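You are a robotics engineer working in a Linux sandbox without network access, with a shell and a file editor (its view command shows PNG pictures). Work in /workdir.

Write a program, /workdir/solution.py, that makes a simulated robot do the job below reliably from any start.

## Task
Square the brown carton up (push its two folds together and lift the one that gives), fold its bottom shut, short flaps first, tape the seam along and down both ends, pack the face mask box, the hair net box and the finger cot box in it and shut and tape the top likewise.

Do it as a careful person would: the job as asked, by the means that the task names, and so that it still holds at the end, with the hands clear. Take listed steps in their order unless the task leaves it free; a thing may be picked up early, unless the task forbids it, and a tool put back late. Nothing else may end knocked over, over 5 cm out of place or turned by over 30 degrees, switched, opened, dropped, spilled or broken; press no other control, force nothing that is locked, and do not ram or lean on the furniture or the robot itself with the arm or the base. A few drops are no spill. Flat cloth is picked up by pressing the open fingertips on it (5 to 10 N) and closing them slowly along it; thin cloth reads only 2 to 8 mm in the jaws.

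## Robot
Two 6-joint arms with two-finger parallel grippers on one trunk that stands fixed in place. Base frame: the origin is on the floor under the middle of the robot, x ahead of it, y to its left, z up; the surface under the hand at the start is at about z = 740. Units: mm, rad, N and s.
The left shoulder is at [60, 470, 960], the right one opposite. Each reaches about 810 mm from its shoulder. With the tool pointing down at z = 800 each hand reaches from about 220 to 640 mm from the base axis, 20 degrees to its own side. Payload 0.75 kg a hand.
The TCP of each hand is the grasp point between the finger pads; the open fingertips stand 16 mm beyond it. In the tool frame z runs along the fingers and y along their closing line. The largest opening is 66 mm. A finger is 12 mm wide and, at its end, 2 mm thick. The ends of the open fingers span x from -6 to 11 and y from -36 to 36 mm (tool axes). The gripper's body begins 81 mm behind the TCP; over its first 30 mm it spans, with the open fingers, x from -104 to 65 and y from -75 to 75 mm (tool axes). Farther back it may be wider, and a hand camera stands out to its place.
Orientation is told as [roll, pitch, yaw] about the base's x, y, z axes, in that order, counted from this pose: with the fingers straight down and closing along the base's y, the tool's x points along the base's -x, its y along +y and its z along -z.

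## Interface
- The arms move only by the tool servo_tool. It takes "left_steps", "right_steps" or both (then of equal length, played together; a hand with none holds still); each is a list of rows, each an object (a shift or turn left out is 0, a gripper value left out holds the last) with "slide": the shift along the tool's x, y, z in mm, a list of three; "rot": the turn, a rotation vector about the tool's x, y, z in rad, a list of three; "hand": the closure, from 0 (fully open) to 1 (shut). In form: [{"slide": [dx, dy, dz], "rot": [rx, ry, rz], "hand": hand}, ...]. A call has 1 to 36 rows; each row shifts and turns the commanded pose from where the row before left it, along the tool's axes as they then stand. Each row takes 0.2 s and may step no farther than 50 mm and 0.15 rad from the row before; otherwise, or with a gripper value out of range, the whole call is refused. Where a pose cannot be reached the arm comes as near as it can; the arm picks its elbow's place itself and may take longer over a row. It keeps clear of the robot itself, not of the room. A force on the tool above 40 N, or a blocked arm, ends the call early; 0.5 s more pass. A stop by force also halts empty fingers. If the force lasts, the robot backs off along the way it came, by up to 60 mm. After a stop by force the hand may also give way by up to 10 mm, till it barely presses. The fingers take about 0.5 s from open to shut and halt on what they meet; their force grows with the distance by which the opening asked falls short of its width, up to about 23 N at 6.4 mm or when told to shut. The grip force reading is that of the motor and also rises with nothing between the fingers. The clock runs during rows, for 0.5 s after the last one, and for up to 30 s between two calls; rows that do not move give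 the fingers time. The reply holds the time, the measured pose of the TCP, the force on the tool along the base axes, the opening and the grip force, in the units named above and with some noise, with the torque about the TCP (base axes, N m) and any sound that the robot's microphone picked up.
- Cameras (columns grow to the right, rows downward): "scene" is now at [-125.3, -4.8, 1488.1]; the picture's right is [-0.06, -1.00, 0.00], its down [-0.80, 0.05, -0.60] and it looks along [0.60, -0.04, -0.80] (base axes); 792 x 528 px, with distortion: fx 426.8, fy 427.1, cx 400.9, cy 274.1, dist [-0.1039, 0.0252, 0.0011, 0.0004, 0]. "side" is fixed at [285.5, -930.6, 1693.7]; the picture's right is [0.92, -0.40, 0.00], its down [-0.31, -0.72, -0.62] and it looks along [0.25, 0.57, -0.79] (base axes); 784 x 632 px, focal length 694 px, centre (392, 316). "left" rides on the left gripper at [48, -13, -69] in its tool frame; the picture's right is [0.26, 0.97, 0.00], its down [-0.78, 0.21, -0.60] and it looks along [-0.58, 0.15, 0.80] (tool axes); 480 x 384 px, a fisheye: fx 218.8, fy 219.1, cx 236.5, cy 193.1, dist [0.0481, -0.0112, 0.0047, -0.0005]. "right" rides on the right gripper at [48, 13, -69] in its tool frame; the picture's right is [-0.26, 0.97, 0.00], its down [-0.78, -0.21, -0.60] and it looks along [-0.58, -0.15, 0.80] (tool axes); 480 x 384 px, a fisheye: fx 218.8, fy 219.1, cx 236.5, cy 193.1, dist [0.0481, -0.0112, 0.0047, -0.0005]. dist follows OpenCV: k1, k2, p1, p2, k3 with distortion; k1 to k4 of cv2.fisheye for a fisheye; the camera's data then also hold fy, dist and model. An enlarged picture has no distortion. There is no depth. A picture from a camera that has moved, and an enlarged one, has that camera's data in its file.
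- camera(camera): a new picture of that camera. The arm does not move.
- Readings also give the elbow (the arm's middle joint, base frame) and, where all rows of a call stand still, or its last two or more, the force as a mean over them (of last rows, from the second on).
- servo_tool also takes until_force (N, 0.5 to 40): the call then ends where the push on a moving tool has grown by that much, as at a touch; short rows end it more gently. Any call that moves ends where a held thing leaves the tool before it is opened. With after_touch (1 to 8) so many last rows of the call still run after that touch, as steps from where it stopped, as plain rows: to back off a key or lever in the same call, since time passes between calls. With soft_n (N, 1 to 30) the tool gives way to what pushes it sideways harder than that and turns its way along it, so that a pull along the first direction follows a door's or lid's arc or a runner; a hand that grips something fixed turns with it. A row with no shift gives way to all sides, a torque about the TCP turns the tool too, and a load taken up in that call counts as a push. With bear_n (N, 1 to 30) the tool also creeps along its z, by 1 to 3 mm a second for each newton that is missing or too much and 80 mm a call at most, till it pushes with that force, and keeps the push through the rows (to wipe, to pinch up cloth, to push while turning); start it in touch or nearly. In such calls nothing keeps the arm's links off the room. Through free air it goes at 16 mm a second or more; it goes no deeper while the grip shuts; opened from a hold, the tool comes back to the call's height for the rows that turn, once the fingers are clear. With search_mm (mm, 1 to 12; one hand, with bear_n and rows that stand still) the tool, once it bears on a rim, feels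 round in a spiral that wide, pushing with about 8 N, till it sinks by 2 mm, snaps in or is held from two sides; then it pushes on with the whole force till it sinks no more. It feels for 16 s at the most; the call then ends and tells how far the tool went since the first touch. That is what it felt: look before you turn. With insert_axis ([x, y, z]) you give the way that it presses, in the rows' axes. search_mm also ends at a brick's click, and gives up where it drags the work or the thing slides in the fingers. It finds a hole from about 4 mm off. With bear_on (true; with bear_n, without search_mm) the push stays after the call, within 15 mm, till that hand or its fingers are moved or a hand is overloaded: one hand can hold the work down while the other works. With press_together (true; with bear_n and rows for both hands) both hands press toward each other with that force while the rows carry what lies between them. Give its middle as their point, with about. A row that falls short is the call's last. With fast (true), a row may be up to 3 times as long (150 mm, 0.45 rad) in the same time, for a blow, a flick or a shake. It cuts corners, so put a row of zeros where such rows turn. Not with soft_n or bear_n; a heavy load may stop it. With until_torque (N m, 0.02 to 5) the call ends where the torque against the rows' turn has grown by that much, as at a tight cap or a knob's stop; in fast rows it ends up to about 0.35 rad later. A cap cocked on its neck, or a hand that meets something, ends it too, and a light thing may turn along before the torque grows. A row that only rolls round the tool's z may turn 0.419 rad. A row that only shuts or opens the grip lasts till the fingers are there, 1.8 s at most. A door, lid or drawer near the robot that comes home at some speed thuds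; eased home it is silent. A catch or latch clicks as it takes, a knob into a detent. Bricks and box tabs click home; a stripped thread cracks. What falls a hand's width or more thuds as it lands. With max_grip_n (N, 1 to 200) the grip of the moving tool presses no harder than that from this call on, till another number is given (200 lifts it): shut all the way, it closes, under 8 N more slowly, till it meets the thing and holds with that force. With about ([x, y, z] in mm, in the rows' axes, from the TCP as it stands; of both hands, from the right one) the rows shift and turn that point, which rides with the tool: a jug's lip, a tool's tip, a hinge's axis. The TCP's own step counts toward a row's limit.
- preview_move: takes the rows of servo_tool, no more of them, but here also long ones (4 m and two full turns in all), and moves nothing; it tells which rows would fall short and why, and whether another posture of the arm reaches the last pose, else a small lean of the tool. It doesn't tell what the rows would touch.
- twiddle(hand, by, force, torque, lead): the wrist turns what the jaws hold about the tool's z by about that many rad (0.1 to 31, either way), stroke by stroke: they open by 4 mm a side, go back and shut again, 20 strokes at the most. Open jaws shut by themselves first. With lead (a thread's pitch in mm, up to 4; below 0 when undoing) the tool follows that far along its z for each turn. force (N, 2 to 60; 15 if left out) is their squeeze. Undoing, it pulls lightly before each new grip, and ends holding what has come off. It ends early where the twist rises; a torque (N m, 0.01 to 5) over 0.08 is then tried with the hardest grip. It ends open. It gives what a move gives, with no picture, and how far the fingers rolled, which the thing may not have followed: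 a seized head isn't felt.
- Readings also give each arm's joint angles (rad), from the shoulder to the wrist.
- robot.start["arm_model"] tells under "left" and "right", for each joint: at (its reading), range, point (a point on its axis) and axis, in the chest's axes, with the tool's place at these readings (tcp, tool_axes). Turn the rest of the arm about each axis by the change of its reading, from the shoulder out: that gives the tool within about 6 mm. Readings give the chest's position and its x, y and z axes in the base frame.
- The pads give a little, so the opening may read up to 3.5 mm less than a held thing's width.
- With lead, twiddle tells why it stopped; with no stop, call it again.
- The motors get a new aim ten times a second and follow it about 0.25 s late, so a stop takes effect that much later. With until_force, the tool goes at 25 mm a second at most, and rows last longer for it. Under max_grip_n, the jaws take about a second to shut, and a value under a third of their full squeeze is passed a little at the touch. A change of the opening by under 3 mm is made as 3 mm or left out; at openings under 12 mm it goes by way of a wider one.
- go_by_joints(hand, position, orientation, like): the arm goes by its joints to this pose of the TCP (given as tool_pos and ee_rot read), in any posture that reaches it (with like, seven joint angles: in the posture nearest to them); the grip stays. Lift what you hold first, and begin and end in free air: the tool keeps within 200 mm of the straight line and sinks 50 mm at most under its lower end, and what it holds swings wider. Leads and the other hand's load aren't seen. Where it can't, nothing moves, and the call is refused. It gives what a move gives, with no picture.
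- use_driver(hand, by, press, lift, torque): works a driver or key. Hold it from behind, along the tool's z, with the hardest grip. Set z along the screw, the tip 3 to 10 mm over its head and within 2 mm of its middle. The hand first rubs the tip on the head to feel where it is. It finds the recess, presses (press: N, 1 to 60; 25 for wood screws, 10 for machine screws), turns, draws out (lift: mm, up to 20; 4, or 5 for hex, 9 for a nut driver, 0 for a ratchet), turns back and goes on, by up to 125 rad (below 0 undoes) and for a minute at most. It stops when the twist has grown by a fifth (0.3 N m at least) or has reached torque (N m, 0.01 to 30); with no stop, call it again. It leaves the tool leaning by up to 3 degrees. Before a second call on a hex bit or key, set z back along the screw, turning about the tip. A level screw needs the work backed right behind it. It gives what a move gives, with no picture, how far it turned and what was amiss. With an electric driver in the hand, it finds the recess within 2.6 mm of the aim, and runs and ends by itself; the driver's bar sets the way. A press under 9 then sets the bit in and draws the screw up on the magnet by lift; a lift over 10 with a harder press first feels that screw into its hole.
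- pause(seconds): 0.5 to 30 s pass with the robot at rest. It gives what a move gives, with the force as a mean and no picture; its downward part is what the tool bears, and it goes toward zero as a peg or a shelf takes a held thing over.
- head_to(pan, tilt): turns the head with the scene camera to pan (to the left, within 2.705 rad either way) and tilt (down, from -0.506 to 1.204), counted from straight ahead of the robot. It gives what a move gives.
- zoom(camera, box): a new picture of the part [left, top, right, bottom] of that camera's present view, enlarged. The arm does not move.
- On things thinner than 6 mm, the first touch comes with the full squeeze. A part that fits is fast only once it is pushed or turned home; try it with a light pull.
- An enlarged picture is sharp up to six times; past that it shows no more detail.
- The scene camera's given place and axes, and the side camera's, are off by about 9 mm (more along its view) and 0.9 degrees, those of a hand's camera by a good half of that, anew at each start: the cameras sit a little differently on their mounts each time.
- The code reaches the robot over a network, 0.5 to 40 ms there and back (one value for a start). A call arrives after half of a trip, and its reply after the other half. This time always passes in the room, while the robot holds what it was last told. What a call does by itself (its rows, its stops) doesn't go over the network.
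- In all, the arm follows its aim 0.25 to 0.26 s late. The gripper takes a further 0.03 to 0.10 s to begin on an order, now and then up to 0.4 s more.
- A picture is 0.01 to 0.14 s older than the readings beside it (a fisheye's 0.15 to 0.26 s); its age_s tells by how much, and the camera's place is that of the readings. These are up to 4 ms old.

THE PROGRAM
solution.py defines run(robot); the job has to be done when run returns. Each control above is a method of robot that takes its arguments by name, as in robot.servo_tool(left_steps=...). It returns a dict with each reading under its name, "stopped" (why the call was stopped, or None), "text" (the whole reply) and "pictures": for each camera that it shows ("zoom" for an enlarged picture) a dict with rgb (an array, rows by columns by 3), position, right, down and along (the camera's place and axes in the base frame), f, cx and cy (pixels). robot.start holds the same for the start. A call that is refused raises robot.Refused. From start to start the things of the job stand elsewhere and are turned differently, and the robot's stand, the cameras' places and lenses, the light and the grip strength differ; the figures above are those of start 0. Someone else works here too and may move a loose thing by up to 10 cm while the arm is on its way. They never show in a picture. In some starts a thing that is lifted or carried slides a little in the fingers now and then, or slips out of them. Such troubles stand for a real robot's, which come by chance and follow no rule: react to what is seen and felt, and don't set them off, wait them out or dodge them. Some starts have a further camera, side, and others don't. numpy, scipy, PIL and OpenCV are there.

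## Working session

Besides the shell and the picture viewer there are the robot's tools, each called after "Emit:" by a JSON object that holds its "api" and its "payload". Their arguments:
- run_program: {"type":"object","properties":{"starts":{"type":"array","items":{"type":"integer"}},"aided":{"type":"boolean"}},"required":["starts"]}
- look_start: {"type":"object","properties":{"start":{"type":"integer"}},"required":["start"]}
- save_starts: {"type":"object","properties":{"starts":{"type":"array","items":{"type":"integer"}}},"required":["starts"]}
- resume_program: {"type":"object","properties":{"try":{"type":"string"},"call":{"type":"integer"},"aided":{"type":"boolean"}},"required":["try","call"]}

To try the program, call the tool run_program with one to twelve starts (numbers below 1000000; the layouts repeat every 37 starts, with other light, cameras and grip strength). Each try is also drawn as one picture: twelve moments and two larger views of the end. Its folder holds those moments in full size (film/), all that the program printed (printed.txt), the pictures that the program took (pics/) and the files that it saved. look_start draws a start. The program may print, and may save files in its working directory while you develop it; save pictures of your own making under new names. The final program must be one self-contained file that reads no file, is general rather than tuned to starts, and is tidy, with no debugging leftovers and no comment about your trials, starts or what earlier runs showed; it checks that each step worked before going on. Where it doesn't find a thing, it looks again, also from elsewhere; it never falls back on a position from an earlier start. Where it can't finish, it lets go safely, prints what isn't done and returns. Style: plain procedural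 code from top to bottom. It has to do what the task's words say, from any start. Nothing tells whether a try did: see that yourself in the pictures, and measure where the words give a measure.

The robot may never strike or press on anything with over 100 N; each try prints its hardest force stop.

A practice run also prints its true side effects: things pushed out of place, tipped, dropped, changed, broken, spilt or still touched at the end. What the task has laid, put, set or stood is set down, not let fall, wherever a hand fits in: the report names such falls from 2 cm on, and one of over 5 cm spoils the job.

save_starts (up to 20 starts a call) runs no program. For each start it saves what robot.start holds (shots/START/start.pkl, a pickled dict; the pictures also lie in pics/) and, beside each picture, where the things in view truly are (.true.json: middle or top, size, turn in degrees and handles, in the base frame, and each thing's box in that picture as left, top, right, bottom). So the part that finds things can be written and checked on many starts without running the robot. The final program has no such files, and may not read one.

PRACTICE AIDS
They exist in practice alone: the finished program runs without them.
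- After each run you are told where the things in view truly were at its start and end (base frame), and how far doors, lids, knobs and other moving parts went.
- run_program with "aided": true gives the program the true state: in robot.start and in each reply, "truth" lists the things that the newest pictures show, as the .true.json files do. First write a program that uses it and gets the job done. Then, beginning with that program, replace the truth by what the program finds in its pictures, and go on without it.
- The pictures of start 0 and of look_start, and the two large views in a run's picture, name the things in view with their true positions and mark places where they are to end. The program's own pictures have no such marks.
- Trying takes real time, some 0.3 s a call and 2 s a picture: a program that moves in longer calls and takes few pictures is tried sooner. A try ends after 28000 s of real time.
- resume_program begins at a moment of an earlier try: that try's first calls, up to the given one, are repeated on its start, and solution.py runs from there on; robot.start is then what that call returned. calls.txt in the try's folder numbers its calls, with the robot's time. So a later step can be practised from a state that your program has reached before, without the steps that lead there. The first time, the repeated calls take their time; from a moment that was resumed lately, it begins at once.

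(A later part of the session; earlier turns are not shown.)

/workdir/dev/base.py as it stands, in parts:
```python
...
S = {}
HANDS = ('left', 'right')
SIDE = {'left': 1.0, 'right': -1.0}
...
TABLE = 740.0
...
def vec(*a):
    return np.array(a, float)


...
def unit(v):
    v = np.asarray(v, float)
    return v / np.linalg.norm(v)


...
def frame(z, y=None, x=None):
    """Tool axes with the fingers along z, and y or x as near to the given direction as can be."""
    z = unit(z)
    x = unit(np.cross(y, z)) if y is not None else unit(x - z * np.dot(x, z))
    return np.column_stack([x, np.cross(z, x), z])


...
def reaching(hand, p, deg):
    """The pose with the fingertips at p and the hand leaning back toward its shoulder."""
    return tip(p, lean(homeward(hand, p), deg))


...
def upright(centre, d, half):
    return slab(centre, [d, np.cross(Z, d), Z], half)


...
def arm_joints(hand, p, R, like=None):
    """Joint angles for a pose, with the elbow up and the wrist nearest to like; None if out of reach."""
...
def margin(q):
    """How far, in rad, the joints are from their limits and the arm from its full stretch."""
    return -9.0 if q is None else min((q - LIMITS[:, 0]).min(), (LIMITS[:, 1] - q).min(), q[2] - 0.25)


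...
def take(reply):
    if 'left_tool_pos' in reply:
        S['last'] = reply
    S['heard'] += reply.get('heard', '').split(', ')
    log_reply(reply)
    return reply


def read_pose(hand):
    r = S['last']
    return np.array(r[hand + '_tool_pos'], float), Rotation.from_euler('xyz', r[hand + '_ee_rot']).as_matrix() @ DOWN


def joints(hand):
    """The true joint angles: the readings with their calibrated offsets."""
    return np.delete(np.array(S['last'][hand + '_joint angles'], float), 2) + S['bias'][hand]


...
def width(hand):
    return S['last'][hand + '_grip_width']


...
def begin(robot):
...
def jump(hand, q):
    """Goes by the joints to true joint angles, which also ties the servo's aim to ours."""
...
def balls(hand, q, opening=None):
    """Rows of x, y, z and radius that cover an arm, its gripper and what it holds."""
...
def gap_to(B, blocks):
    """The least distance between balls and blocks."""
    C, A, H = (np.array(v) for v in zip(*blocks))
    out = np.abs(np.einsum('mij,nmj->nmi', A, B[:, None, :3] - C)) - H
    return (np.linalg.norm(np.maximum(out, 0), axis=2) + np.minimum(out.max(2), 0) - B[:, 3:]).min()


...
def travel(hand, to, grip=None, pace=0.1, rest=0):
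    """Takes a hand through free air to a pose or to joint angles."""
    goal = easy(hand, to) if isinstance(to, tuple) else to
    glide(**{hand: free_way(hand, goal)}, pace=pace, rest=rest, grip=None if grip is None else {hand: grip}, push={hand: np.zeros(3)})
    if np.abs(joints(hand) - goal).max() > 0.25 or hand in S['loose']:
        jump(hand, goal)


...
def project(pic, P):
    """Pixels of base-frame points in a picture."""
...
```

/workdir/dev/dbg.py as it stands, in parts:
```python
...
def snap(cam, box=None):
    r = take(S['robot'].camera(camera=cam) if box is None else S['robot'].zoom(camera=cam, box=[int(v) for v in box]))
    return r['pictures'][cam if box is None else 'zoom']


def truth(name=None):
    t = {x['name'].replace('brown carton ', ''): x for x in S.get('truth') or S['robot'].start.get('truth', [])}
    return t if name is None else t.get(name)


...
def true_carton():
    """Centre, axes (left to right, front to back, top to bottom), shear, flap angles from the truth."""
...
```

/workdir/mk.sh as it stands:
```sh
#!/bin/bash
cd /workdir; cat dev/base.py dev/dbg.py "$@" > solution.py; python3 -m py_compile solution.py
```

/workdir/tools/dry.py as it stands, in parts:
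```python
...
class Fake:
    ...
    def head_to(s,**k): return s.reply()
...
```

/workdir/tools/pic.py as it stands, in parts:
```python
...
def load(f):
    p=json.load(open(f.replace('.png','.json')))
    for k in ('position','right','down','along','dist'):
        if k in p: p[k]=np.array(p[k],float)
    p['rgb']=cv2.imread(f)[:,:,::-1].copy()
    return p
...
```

View /workdir/view/m.png

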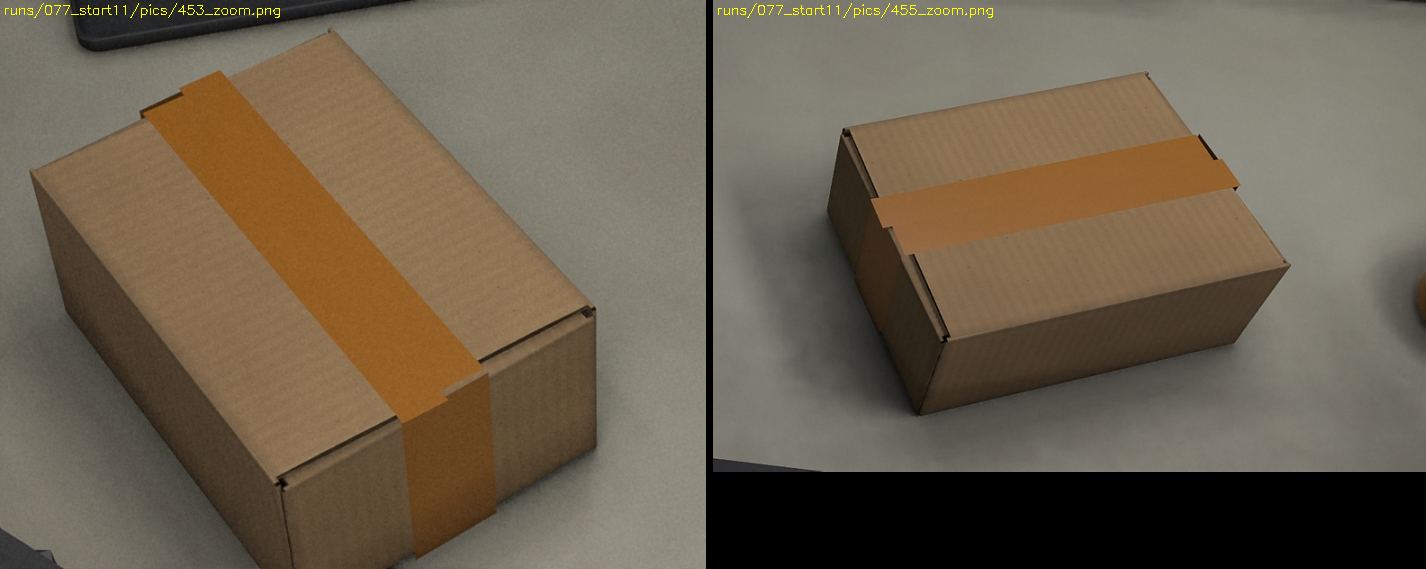

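```bash
cd /workdir && cat dev/fit0.py dev/cal.py tools/calmod.py; cat tools/pic.py tools/mont.py
```

```text
LONG, SHORT, HALF, FLAP, CARD = 240.0, 170.0, 51.0, 86.0, 3.5


def slab(centre, axes, half):
    return np.asarray(centre, float), np.asarray(axes, float), np.asarray(half, float)


def carton_slabs(shear, folds=np.zeros(8)):
    """Walls and flaps in the carton's own axes: x along the long walls, z from bottom to top, origin in the middle."""
    d = vec(math.cos(math.radians(shear)), math.sin(math.radians(shear)), 0)
    parts = []
    for k, (along, across, length, half) in enumerate(((X, -d * SHORT, LONG, HALF), (d, X * LONG, SHORT, HALF - 4), (-X, d * SHORT, LONG, HALF), (-d, -X * LONG, SHORT, HALF - 4))):
        out = np.cross(along, Z)
        mid = across / 2 + out * CARD / 2
        parts.append(slab(mid, [along, Z, out], [length / 2, half, CARD / 2]))
        for e, end in enumerate((-1, 1)):
            a = math.radians(folds[4 * e + k])
            up = end * Z * math.cos(a) - out * math.sin(a)
            parts.append(slab(mid + end * half * Z + up * FLAP / 2, [along, up, np.cross(along, up)], [length / 2 - 4, FLAP / 2, CARD / 2]))
    return parts


def placed(parts, p, R):
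    return [(p + R @ c, A @ R.T, h) for c, A, h in parts]


EDGES = [(ax, s, t) for ax in range(3) for s in (-1, 1) for t in (-1, 1)]


def edge_layout(parts, gap):
    """For each sample on the slabs' edges: its slab, its place in that slab and the edge's axis."""
    rows = []
    for i, (c, A, h) in enumerate(parts):
        for ax, s, t in EDGES:
            n = int(2 * h[ax] / gap)
            for k in range(n):
                rows.append([i, ax, *np.roll([(k + 0.5) / n * 2 - 1, s, t], ax)])
    rows = np.array(rows)
    return rows[:, 0].astype(int), rows[:, 1].astype(int), rows[:, 2:]


def edge_points(parts, layout):
    i, ax, local = layout
    C, A, H = (np.array(v)[i] for v in zip(*parts))
    return C + np.einsum('ni,nij->nj', local * H, A), A[np.arange(len(i)), ax]


def hits(parts, eye, d):
    """Distance along each ray to the nearest slab, infinite where it meets none."""
    C, A, H = (np.array(v) for v in zip(*parts))
    o = np.einsum('mij,mj->mi', A, eye - C)
    e = np.einsum('mij,nj->nmi', A, d) + 1e-12
    a, b = (-H - o) / e, (H - o) / e
    near, far = np.minimum(a, b).max(-1), np.maximum(a, b).min(-1)
    return np.where((near < far) & (near > 0), near, np.inf).min(1)


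def outline(parts, layout, pic):
    """Samples on the silhouette, with their pixels and outward normals."""
    P, T = edge_points(parts, layout)
    eye = pic['position']
    side = np.cross(P - eye, T)
    side /= np.linalg.norm(side, axis=1, keepdims=True) + 1e-9
    free = [np.isinf(hits(parts, eye, P + side * s - eye)) for s in (0.3, -0.3)]
    side[free[1]] *= -1
    keep = (free[0] != free[1]) & np.isinf(hits(parts, eye, P + side * 6 - eye)) & ((P - eye) @ pic['along'] > 20)
    u = project(pic, P)
    t = project(pic, P + T) - u
    n = np.column_stack([-t[:, 1], t[:, 0]]) / (np.linalg.norm(t, axis=1, keepdims=True) + 1e-9)
    n *= np.sign(((project(pic, P + side) - u) * n).sum(1))[:, None]
    h, w = pic['rgb'].shape[:2]
    keep &= (u[:, 0] > 3) & (u[:, 0] < w - 4) & (u[:, 1] > 3) & (u[:, 1] < h - 4)
    return np.flatnonzero(keep), u[keep], n[keep]


def sample(image, uv):
    return cv2.remap(image, uv[..., 0].astype(np.float32), uv[..., 1].astype(np.float32), cv2.INTER_LINEAR, borderMode=cv2.BORDER_REPLICATE)


def brown_maps(pic):
    rgb = cv2.GaussianBlur(pic['rgb'].astype(np.float32), (0, 0), 0.8)
    r, g, b = np.moveaxis(rgb, -1, 0)
    return (r - b) / (r + g + b + 40), rgb.mean(-1)


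def seek_edges(maps, u, n, reach):
    """Along each normal, the nearest good step from card to something pale; NaN where there is none."""
    s = np.arange(-reach - 7, reach + 7.1, 0.5)
    uv = u[:, None] + n[:, None] * s[None, :, None]
    warm, light = sample(maps[0], uv), sample(maps[1], uv)
    k = np.arange(14, len(s) - 14)
    step = warm[:, k - 3] - warm[:, k + 3]
    good = (warm[:, k - 10] - warm[:, k + 12] > 0.05) & (light[:, k + 12] > 0.62 * light[:, k - 10]) & (warm[:, k - 10] < 0.3)
    score = np.where(good, step * np.exp(-0.5 * (s[k] / reach) ** 2), 0)
    best = score.argmax(1)
    rows = np.arange(len(u))
    a, b, c = (step[rows, np.clip(best + j, 0, len(k) - 1)] for j in (-1, 0, 1))
    fine = np.clip(0.25 * (a - c) / np.minimum(a - 2 * b + c, -1e-6), -0.5, 0.5)
    return np.where(score[rows, best] > 0.025, s[k][best] + fine, np.nan)


def moved(pic, x):
    """A camera shifted by x[:3] and turned about itself by x[3:] degrees."""
    R = rotm(np.radians(x[3:6]))
    return dict(pic, position=pic['position'] + x[:3], **{k: R @ pic[k] for k in ('right', 'down', 'along')})


def fit_camera(pic, parts, x=np.zeros(6), reaches=(45, 30, 18, 10, 6, 4, 3)):
    layout = edge_layout(parts, 10)
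    maps = brown_maps(pic)
    P = edge_points(parts, layout)[0]
    for reach in reaches:
        i, u, n = outline(parts, layout, moved(pic, x))
        d = seek_edges(maps, u, n, reach)
        ok = ~np.isnan(d)
        i, u, n = i[ok], (u + n * d[:, None])[ok], n[ok]
        f = lambda x: np.r_[((project(moved(pic, x), P[i]) - u) * n).sum(1), x[:3] / 15 * reach / 8, x[3:] / 5 * reach / 8]
        r = least_squares(f, x, loss='cauchy', f_scale=reach / 4, max_nfev=15)
        x = r.x
    res = r.fun[:len(i)]
    return x, r.jac.T @ r.jac, (np.abs(res) < 1).sum(), len(ok), np.median(np.abs(res)), u
def run(robot):
    begin(robot)
    T = {t['name']: t for t in robot.start['truth']}
    lw, bw = vec(*T['brown carton left wall']['centre']), vec(*T['brown carton back wall']['centre'])
    c = lw + unit(bw - lw) * 120
    rng = np.random.default_rng(int(c[0]))
    park = {'left': (vec(260, 520, 1080), DOWN), 'right': (vec(200, -720, 1080), DOWN)}
    data = []
    for h in HANDS:
        jump(h, *park[h])
    for h in HANDS:
        Q = []
        while len(Q) < 36:
            p = c + vec(*rng.uniform(-170, 170, 2), rng.uniform(170, 330))
            z = unit(unit(c - p) + rng.normal(0, .3, 3))
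            R = frame(z, y=rng.normal(0, 1, 3))
            cam = p + R @ vec(48, 0, -69)
            if np.dot(R @ vec(-.3, 0, .95), unit(c - cam)) < .95 or z[2] > -.3 or p[0] < 230:
                continue
            q = arm_joints(h, p, R, vec(0, 0, 0, *rng.uniform(-1.5, 1.5, 3)))
            if q is None or (q < LIMITS[:, 0] + .1).any() or (q > LIMITS[:, 1] - .1).any() or q[2] < .35:
                continue
            Q.append(q)
        q = joints(h)
        while Q:
            q = Q.pop(int(np.argmin([np.abs(q - k).sum() for k in Q])))
            try:
                jump(h, *arm_points(h, q)[3:], like=q)
            except robot.Refused as e:
                print('refused', str(e)[:80])
                continue
            take(robot.pause(seconds=0.5))
            pic = snap(h)
            data.append((h, joints(h), pose(h), force(h), pic))
        jump(h, *park[h])
    pickle.dump((data, T, robot.start['arm_model'], snap('scene')), open('cal.pkl', 'wb'))
import pickle,sys
exec(open('/workdir/tools/pic.py').read())
np.set_printoptions(suppress=True,linewidth=160)
def axes(hand,q):
    s=-SIDE[hand]; sh=vec(60,470*SIDE[hand],960); R0=rotm(Z*s*q[0]); R1=R0@rotm(Y*q[1]); el=sh+R1@vec(59.55,0,300)
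    R2=R1@rotm(Y*(q[2]-math.pi/2)); wr=el+R2@vec(300,0,0); R3=R2@rotm(X*s*q[3]); R4=R3@rotm(Y*q[4])
    return [Z*s,R0[:,1],R0[:,1],R2[:,0]*s,R3[:,1],R4[:,0]*s],[sh,sh,el,wr,wr,wr]
def grav(hand,q):
    A,P=axes(hand,q); sh,el,wr,p,R=arm_points(hand,q)
    M=[(0.8,sh*.3+el*.7,1),(0.73,el*.45+wr*.55,2),(0.12,wr+R[:,2]*45,4),(0.6,p+R@vec(-10,0,-100),5)]
    return np.array([sum(np.dot(A[j],np.cross(c-P[j],-Z*9.81*m)) for m,c,k in M if k>=j)/1000 for j in range(6)])
def test(rows,terms,show=True):
    h=rows[0][0]; G=np.array([grav(h,r[1]) for r in rows])
    feats=[terms(r[1],g) for r,g in zip(rows,G)]; n=feats[0].shape[1]
    def res(x,raw=False):
        out=[]
        for r,F in zip(rows,feats):
            _,q,ps,pic,xm,H=r[:6]
            p0,R0=arm_points(h,q)[3:]; p,R=arm_points(h,q+np.radians(F@x[6:]))[3:]
            cl=ps[1].T@(pic['position']-ps[0]); dR=R@R0.T
            e=np.r_[(p-p0)+dR@ps[1]@(cl+x[:3])-ps[1]@cl, np.degrees(rotv(dR@ps[1]@rotm(np.radians(x[3:6]))@ps[1].T))]-xm
            L=np.linalg.cholesky(np.linalg.inv(np.linalg.inv(H)*.15+np.diag([.3,.3,.3,.005,.005,.005])))
            out.append(e if raw else L.T@e)
        return np.array(out) if raw else np.r_[np.ravel(out),x[:3]/4,x[3:6]/.5,x[6:]/3]
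    r=least_squares(res,np.zeros(6+n),loss='soft_l1'); e=res(r.x,True)
    if show: print(h,'cost %.0f'%r.cost,'mount',r.x[:6].round(1),'par',r.x[6:].round(2),'med',np.median(np.abs(e),0).round(2))
    return r.x,e,G
if __name__=='__main__':
  for run in sys.argv[1:]:
    D=pickle.load(open(f'runs/{run}/calfit.pkl','rb'))
    for h in HANDS:
        rows=[r for r in D if r[0]==h and r[6]>60 and r[6]>.75*r[7]]; print(run,len(rows))
        test(rows,lambda q,g:np.eye(6))
        test(rows,lambda q,g:np.c_[np.eye(6),np.diag(g)[:,1:]])
        test(rows,lambda q,g:np.c_[np.eye(6),np.diag(g)[:,1:],np.diag(np.tanh(g/.03))[:,3:]])
import json, cv2, numpy as np, sys
sys.path.insert(0,'/workdir')
exec(open('/workdir/dev/base.py').read())
def load(f):
    p=json.load(open(f.replace('.png','.json')))
    for k in ('position','right','down','along','dist'):
        if k in p: p[k]=np.array(p[k],float)
    p['rgb']=cv2.imread(f)[:,:,::-1].copy()
    return p
def rect(p,o,u,v,su,sv,res=0.4,grid=20):
    a=np.arange(su[0],su[1],res); b=np.arange(sv[1],sv[0],-res)
    P=np.asarray(o,float)+a[None,:,None]*np.asarray(u,float)+b[:,None,None]*np.asarray(v,float)
    m=project(p,P).astype(np.float32)
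    im=cv2.remap(p['rgb'][:,:,::-1].copy(),m[...,0],m[...,1],cv2.INTER_CUBIC)
    if grid:
        ov=im.copy()
        for g in range(int(np.ceil(su[0]/grid))*grid,int(su[1]),grid):
            x=int((g-su[0])/res); cv2.line(ov,(x,0),(x,im.shape[0]),(0,255,0),1); cv2.putText(im,str(g),(x+2,12),0,0.35,(0,255,255),1); cv2.putText(ov,str(g),(x+2,12),0,0.35,(0,255,255),1)
        for g in range(int(np.ceil(sv[0]/grid))*grid,int(sv[1]),grid):
            y=int((sv[1]-g)/res); cv2.line(ov,(0,y),(im.shape[1],y),(0,255,0),1); cv2.putText(im,str(g),(2,y-2),0,0.35,(0,255,255),1); cv2.putText(ov,str(g),(2,y-2),0,0.35,(0,255,255),1)
        im=cv2.addWeighted(im,0.7,ov,0.3,0)
    return im
import sys, cv2, numpy as np
def mont(files, cols, scale, out, labels=None):
    ims=[]
    for i,f in enumerate(files):
        im=cv2.imread(f) if isinstance(f,str) else f
        if im is None: im=np.zeros((100,100,3),np.uint8)
        im=cv2.resize(im,None,fx=scale,fy=scale,interpolation=cv2.INTER_AREA if scale<1 else cv2.INTER_CUBIC)
        lab=labels[i] if labels else (f if isinstance(f,str) else str(i))
        cv2.putText(im,lab[-40:],(3,14),0,0.45,(0,255,255),1)
        ims.append(im)
    h=max(i.shape[0] for i in ims); w=max(i.shape[1] for i in ims)
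    rows=(len(ims)+cols-1)//cols
    M=np.zeros((rows*h,cols*w,3),np.uint8)
    for k,i in enumerate(ims):
        M[(k//cols)*h:(k//cols)*h+i.shape[0],(k%cols)*w:(k%cols)*w+i.shape[1]]=i
    cv2.imwrite(out,M)
if __name__=='__main__':
    mont(sys.argv[4:],int(sys.argv[2]),float(sys.argv[3]),sys.argv[1])
```

```bash
cd /workdir && python3 tools/mont.py view/m.png 5 0.4 $(for i in 0 1 2 3 4 5 6 7 8 10 12 13 14 15 16 17 18 19 21 23 24 25 26 27 28 29 30 31 32 35; do echo shots/$i/pics/000_scene.png; done); python3 - <<'E'
import pickle,numpy as np
for i in range(0,37,3):
    s=pickle.load(open(f'/workdir/shots/{i}/start.pkl','rb'))
    p=s['pictures']['scene']
    print(i,s['head pan, tilt'],np.round(p['position']),p['rgb'].shape,round(p['f']),s['chest position'],np.round(s['left_tool_pos']),np.round(s['right_tool_pos']),list(s['pictures']))
E
nproc
```

```text
0 [-0.059, 0.923] [-125.   -5. 1488.] (528, 792, 3) 427 [-0.1, -0.0, 960.1] [ 306.  180. 1062.] [ 277.  -84. 1056.] ['scene', 'right', 'left', 'side']
3 [0.284, 1.065] [-138.   20. 1477.] (528, 792, 3) 390 [0.1, 0.1, 959.9] [ 270.  105. 1063.] [ 321. -150. 1027.] ['scene', 'right', 'left', 'side']
6 [0.227, 0.853] [-123.   19. 1494.] (528, 792, 3) 354 [0.0, 0.1, 960.0] [ 336.  109. 1040.] [ 463. -349.  987.] ['scene', 'right', 'left', 'side']
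9 [-0.33, 0.955] [-132.  -26. 1486.] (528, 792, 3) 372 [-0.0, 0.1, 960.2] [ 276.   88. 1080.] [ 364. -205. 1010.] ['scene', 'right', 'left', 'side']
12 [-0.122, 0.672] [-112.  -12. 1511.] (528, 792, 3) 457 [-0.2, -0.0, 960.1] [360. 671. 984.] [ 367. -199. 1002.] ['scene', 'right', 'left', 'side']
15 [-0.206, 0.73] [-116.  -19. 1505.] (528, 792, 3) 451 [0.1, 0.1, 960.1] [332. 120. 995.] [ 325. -137. 1043.] ['scene', 'right', 'left', 'side']
18 [0.211, 0.881] [-124.   18. 1492.] (528, 792, 3) 407 [0.0, 0.0, 960.1] [372. 190. 990.] [ 315. -159. 1024.] ['scene', 'right', 'left', 'side']
21 [0.073, 0.693] [-112.    7. 1508.] (528, 792, 3) 438 [0.0, -0.1, 960.2] [ 326.  139. 1017.] [ 277.  -80. 1065.] ['scene', 'right', 'left', 'side']
24 [-0.319, 0.922] [-129.  -26. 1488.] (528, 792, 3) 455 [0.2, -0.1, 960.0] [ 282.   64. 1050.] [ 437. -289. 1021.] ['scene', 'right', 'left', 'side']
27 [-0.152, 0.862] [-122.  -13. 1493.] (528, 792, 3) 467 [-0.2, 0.0, 960.1] [ 337.  106. 1016.] [ 310. -169. 1060.] ['scene', 'right', 'left', 'side']
30 [-0.147, 0.922] [-126.  -12. 1488.] (528, 792, 3) 365 [0.1, -0.1, 960.1] [ 313.  165. 1057.] [ 278.  -78. 1043.] ['scene', 'right', 'left', 'side']
33 [0.113, 0.679] [-112.   11. 1510.] (528, 792, 3) 391 [-0.0, 0.1, 959.9] [ 286.   43. 1073.] [ 357. -283. 1030.] ['scene', 'right', 'left', 'side']
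36 [-0.211, 1.084] [-138.  -15. 1476.] (528, 792, 3) 380 [-0.1, -0.1, 960.0] [ 284.   53. 1057.] [ 462. -372.  978.] ['scene', 'right', 'left', 'side']
2
```

View /workdir/view/m.png

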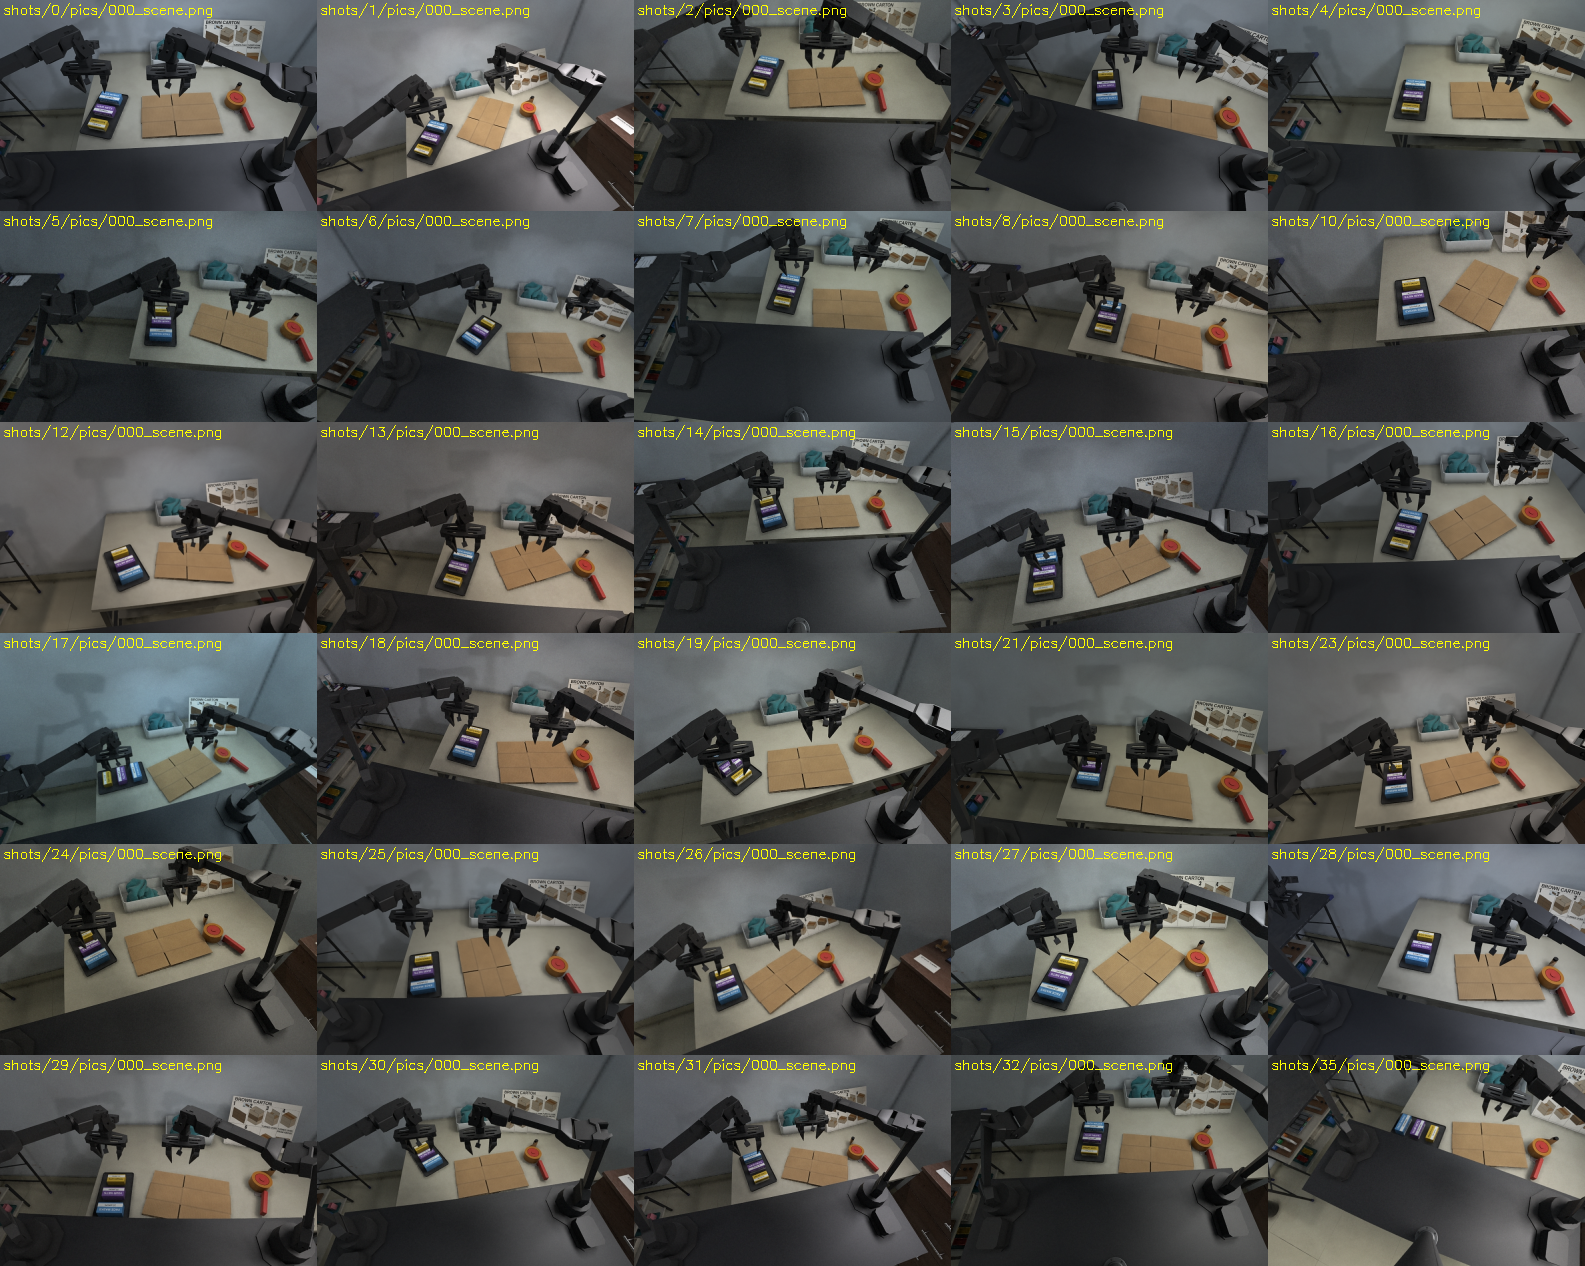

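```bash
cd /workdir && cat > dev/c1.py <<'E'

def viewpoints(hand, c, count=9):
    """Joint angles, as unlike each other as can be, from which a hand's camera sees the flat carton."""
    rng, blocks, found = np.random.default_rng(1), list(S['things'].values()), []
    for _ in range(6000):
        p = c + rng.uniform((-220, -260, 170), (150, 330, 330))
        R = frame(unit(c - p) + rng.normal(0, 0.25, 3), y=rng.normal(0, 1, 3))
        q = arm_joints(hand, p, R)
        if margin(q) > 0.15 and q[4] > 0.4 and abs(q[3]) < 1.6 and abs(q[5]) < 2.4 and R @ vec(-0.25, 0, 0.97) @ unit(c - p - R @ vec(48, 0, -69)) > 0.97:
            if gap_to(balls(hand, q), blocks) > 50:
                found.append(q)
    found, chosen = np.array(found), [S['q'][hand]]
    print(hand, len(found))
    for _ in range(count):
        chosen.append(found[np.linalg.norm((found[:, None] - chosen) * vec(3, 2, 2, 1.5, 2, 0.7), axis=2).min(1).argmax()])
    way = [chosen.pop(0)]
    while chosen:
        way.append(chosen.pop(int(np.argmin([np.abs(q - way[-1]).max() for q in chosen]))))
    return way[1:]


def park(hand):
    travel(hand, reaching(hand, vec(340, 560 * SIDE[hand], 1060), 0), rest=1)


def test(robot):
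    begin(robot)
    S['things']['clutter'] = upright((450, 0, TABLE), X, (300, 900, 70))
    for h in HANDS:
        jump(h, joints(h))
    for h in HANDS:
        park(h)
    take(robot.head_to(pan=-0.17, tilt=0.9))
    full = snap('scene')
    D = {'full': full, 'truth': truth(), 'last': {k: v for k, v in S['last'].items() if k != 'pictures'}, 'wrist': []}
    c = true_carton()[0] * vec(1, 1, 0) + Z * TABLE

    def zoomed(P):
        u = project(full, P)
        lo, hi = np.maximum(u.min(0), 0), np.minimum(u.max(0), (792, 528))
        return snap('scene', [*lo, *hi])

    def around(p, r):
        return vec(*[p + vec(i * r, j * r, k) for i in (-1, 1) for j in (-1, 1) for k in (0, 60)])

    D['table'] = zoomed(vec(*[(x, y, z) for x in (170, 720) for y in (-800, 420) for z in (740, 800)]))
    D['carton'] = zoomed(around(c, 250))
    if 'DRY' not in globals():
        D['tray'] = zoomed(around(vec(*truth('hair net box')['centre'][:2], TABLE), 170))
        D['gun'] = zoomed(around(vec(*truth('red tape gun')['centre'][:2], TABLE), 180))
    for h in HANDS:
        for k, q in enumerate(viewpoints(h, c, 10)):
            travel(h, q, rest=3)
            pic = snap(h, [30, 0, 450, 300])
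            D['wrist'].append((h, joints(h), read_pose(h), width(h), pic, snap(h) if k < 1 else None))
        park(h)
        D['after_' + h] = zoomed(around(c, 250))
    D['truth2'] = truth()
    pickle.dump(D, open('data.pkl', 'wb'))
E
./mk.sh dev/c1.py; for s in 4 17 29 12; do python3 tools/dry.py $s; done
```

```text
left 259
right 1054
dry ok 56 calls 109 s
left 275
right 1366
dry ok 56 calls 118 s
left 748
right 1077
dry ok 54 calls 116 s
left 268
right 1058
dry ok 54 calls 103 s
```

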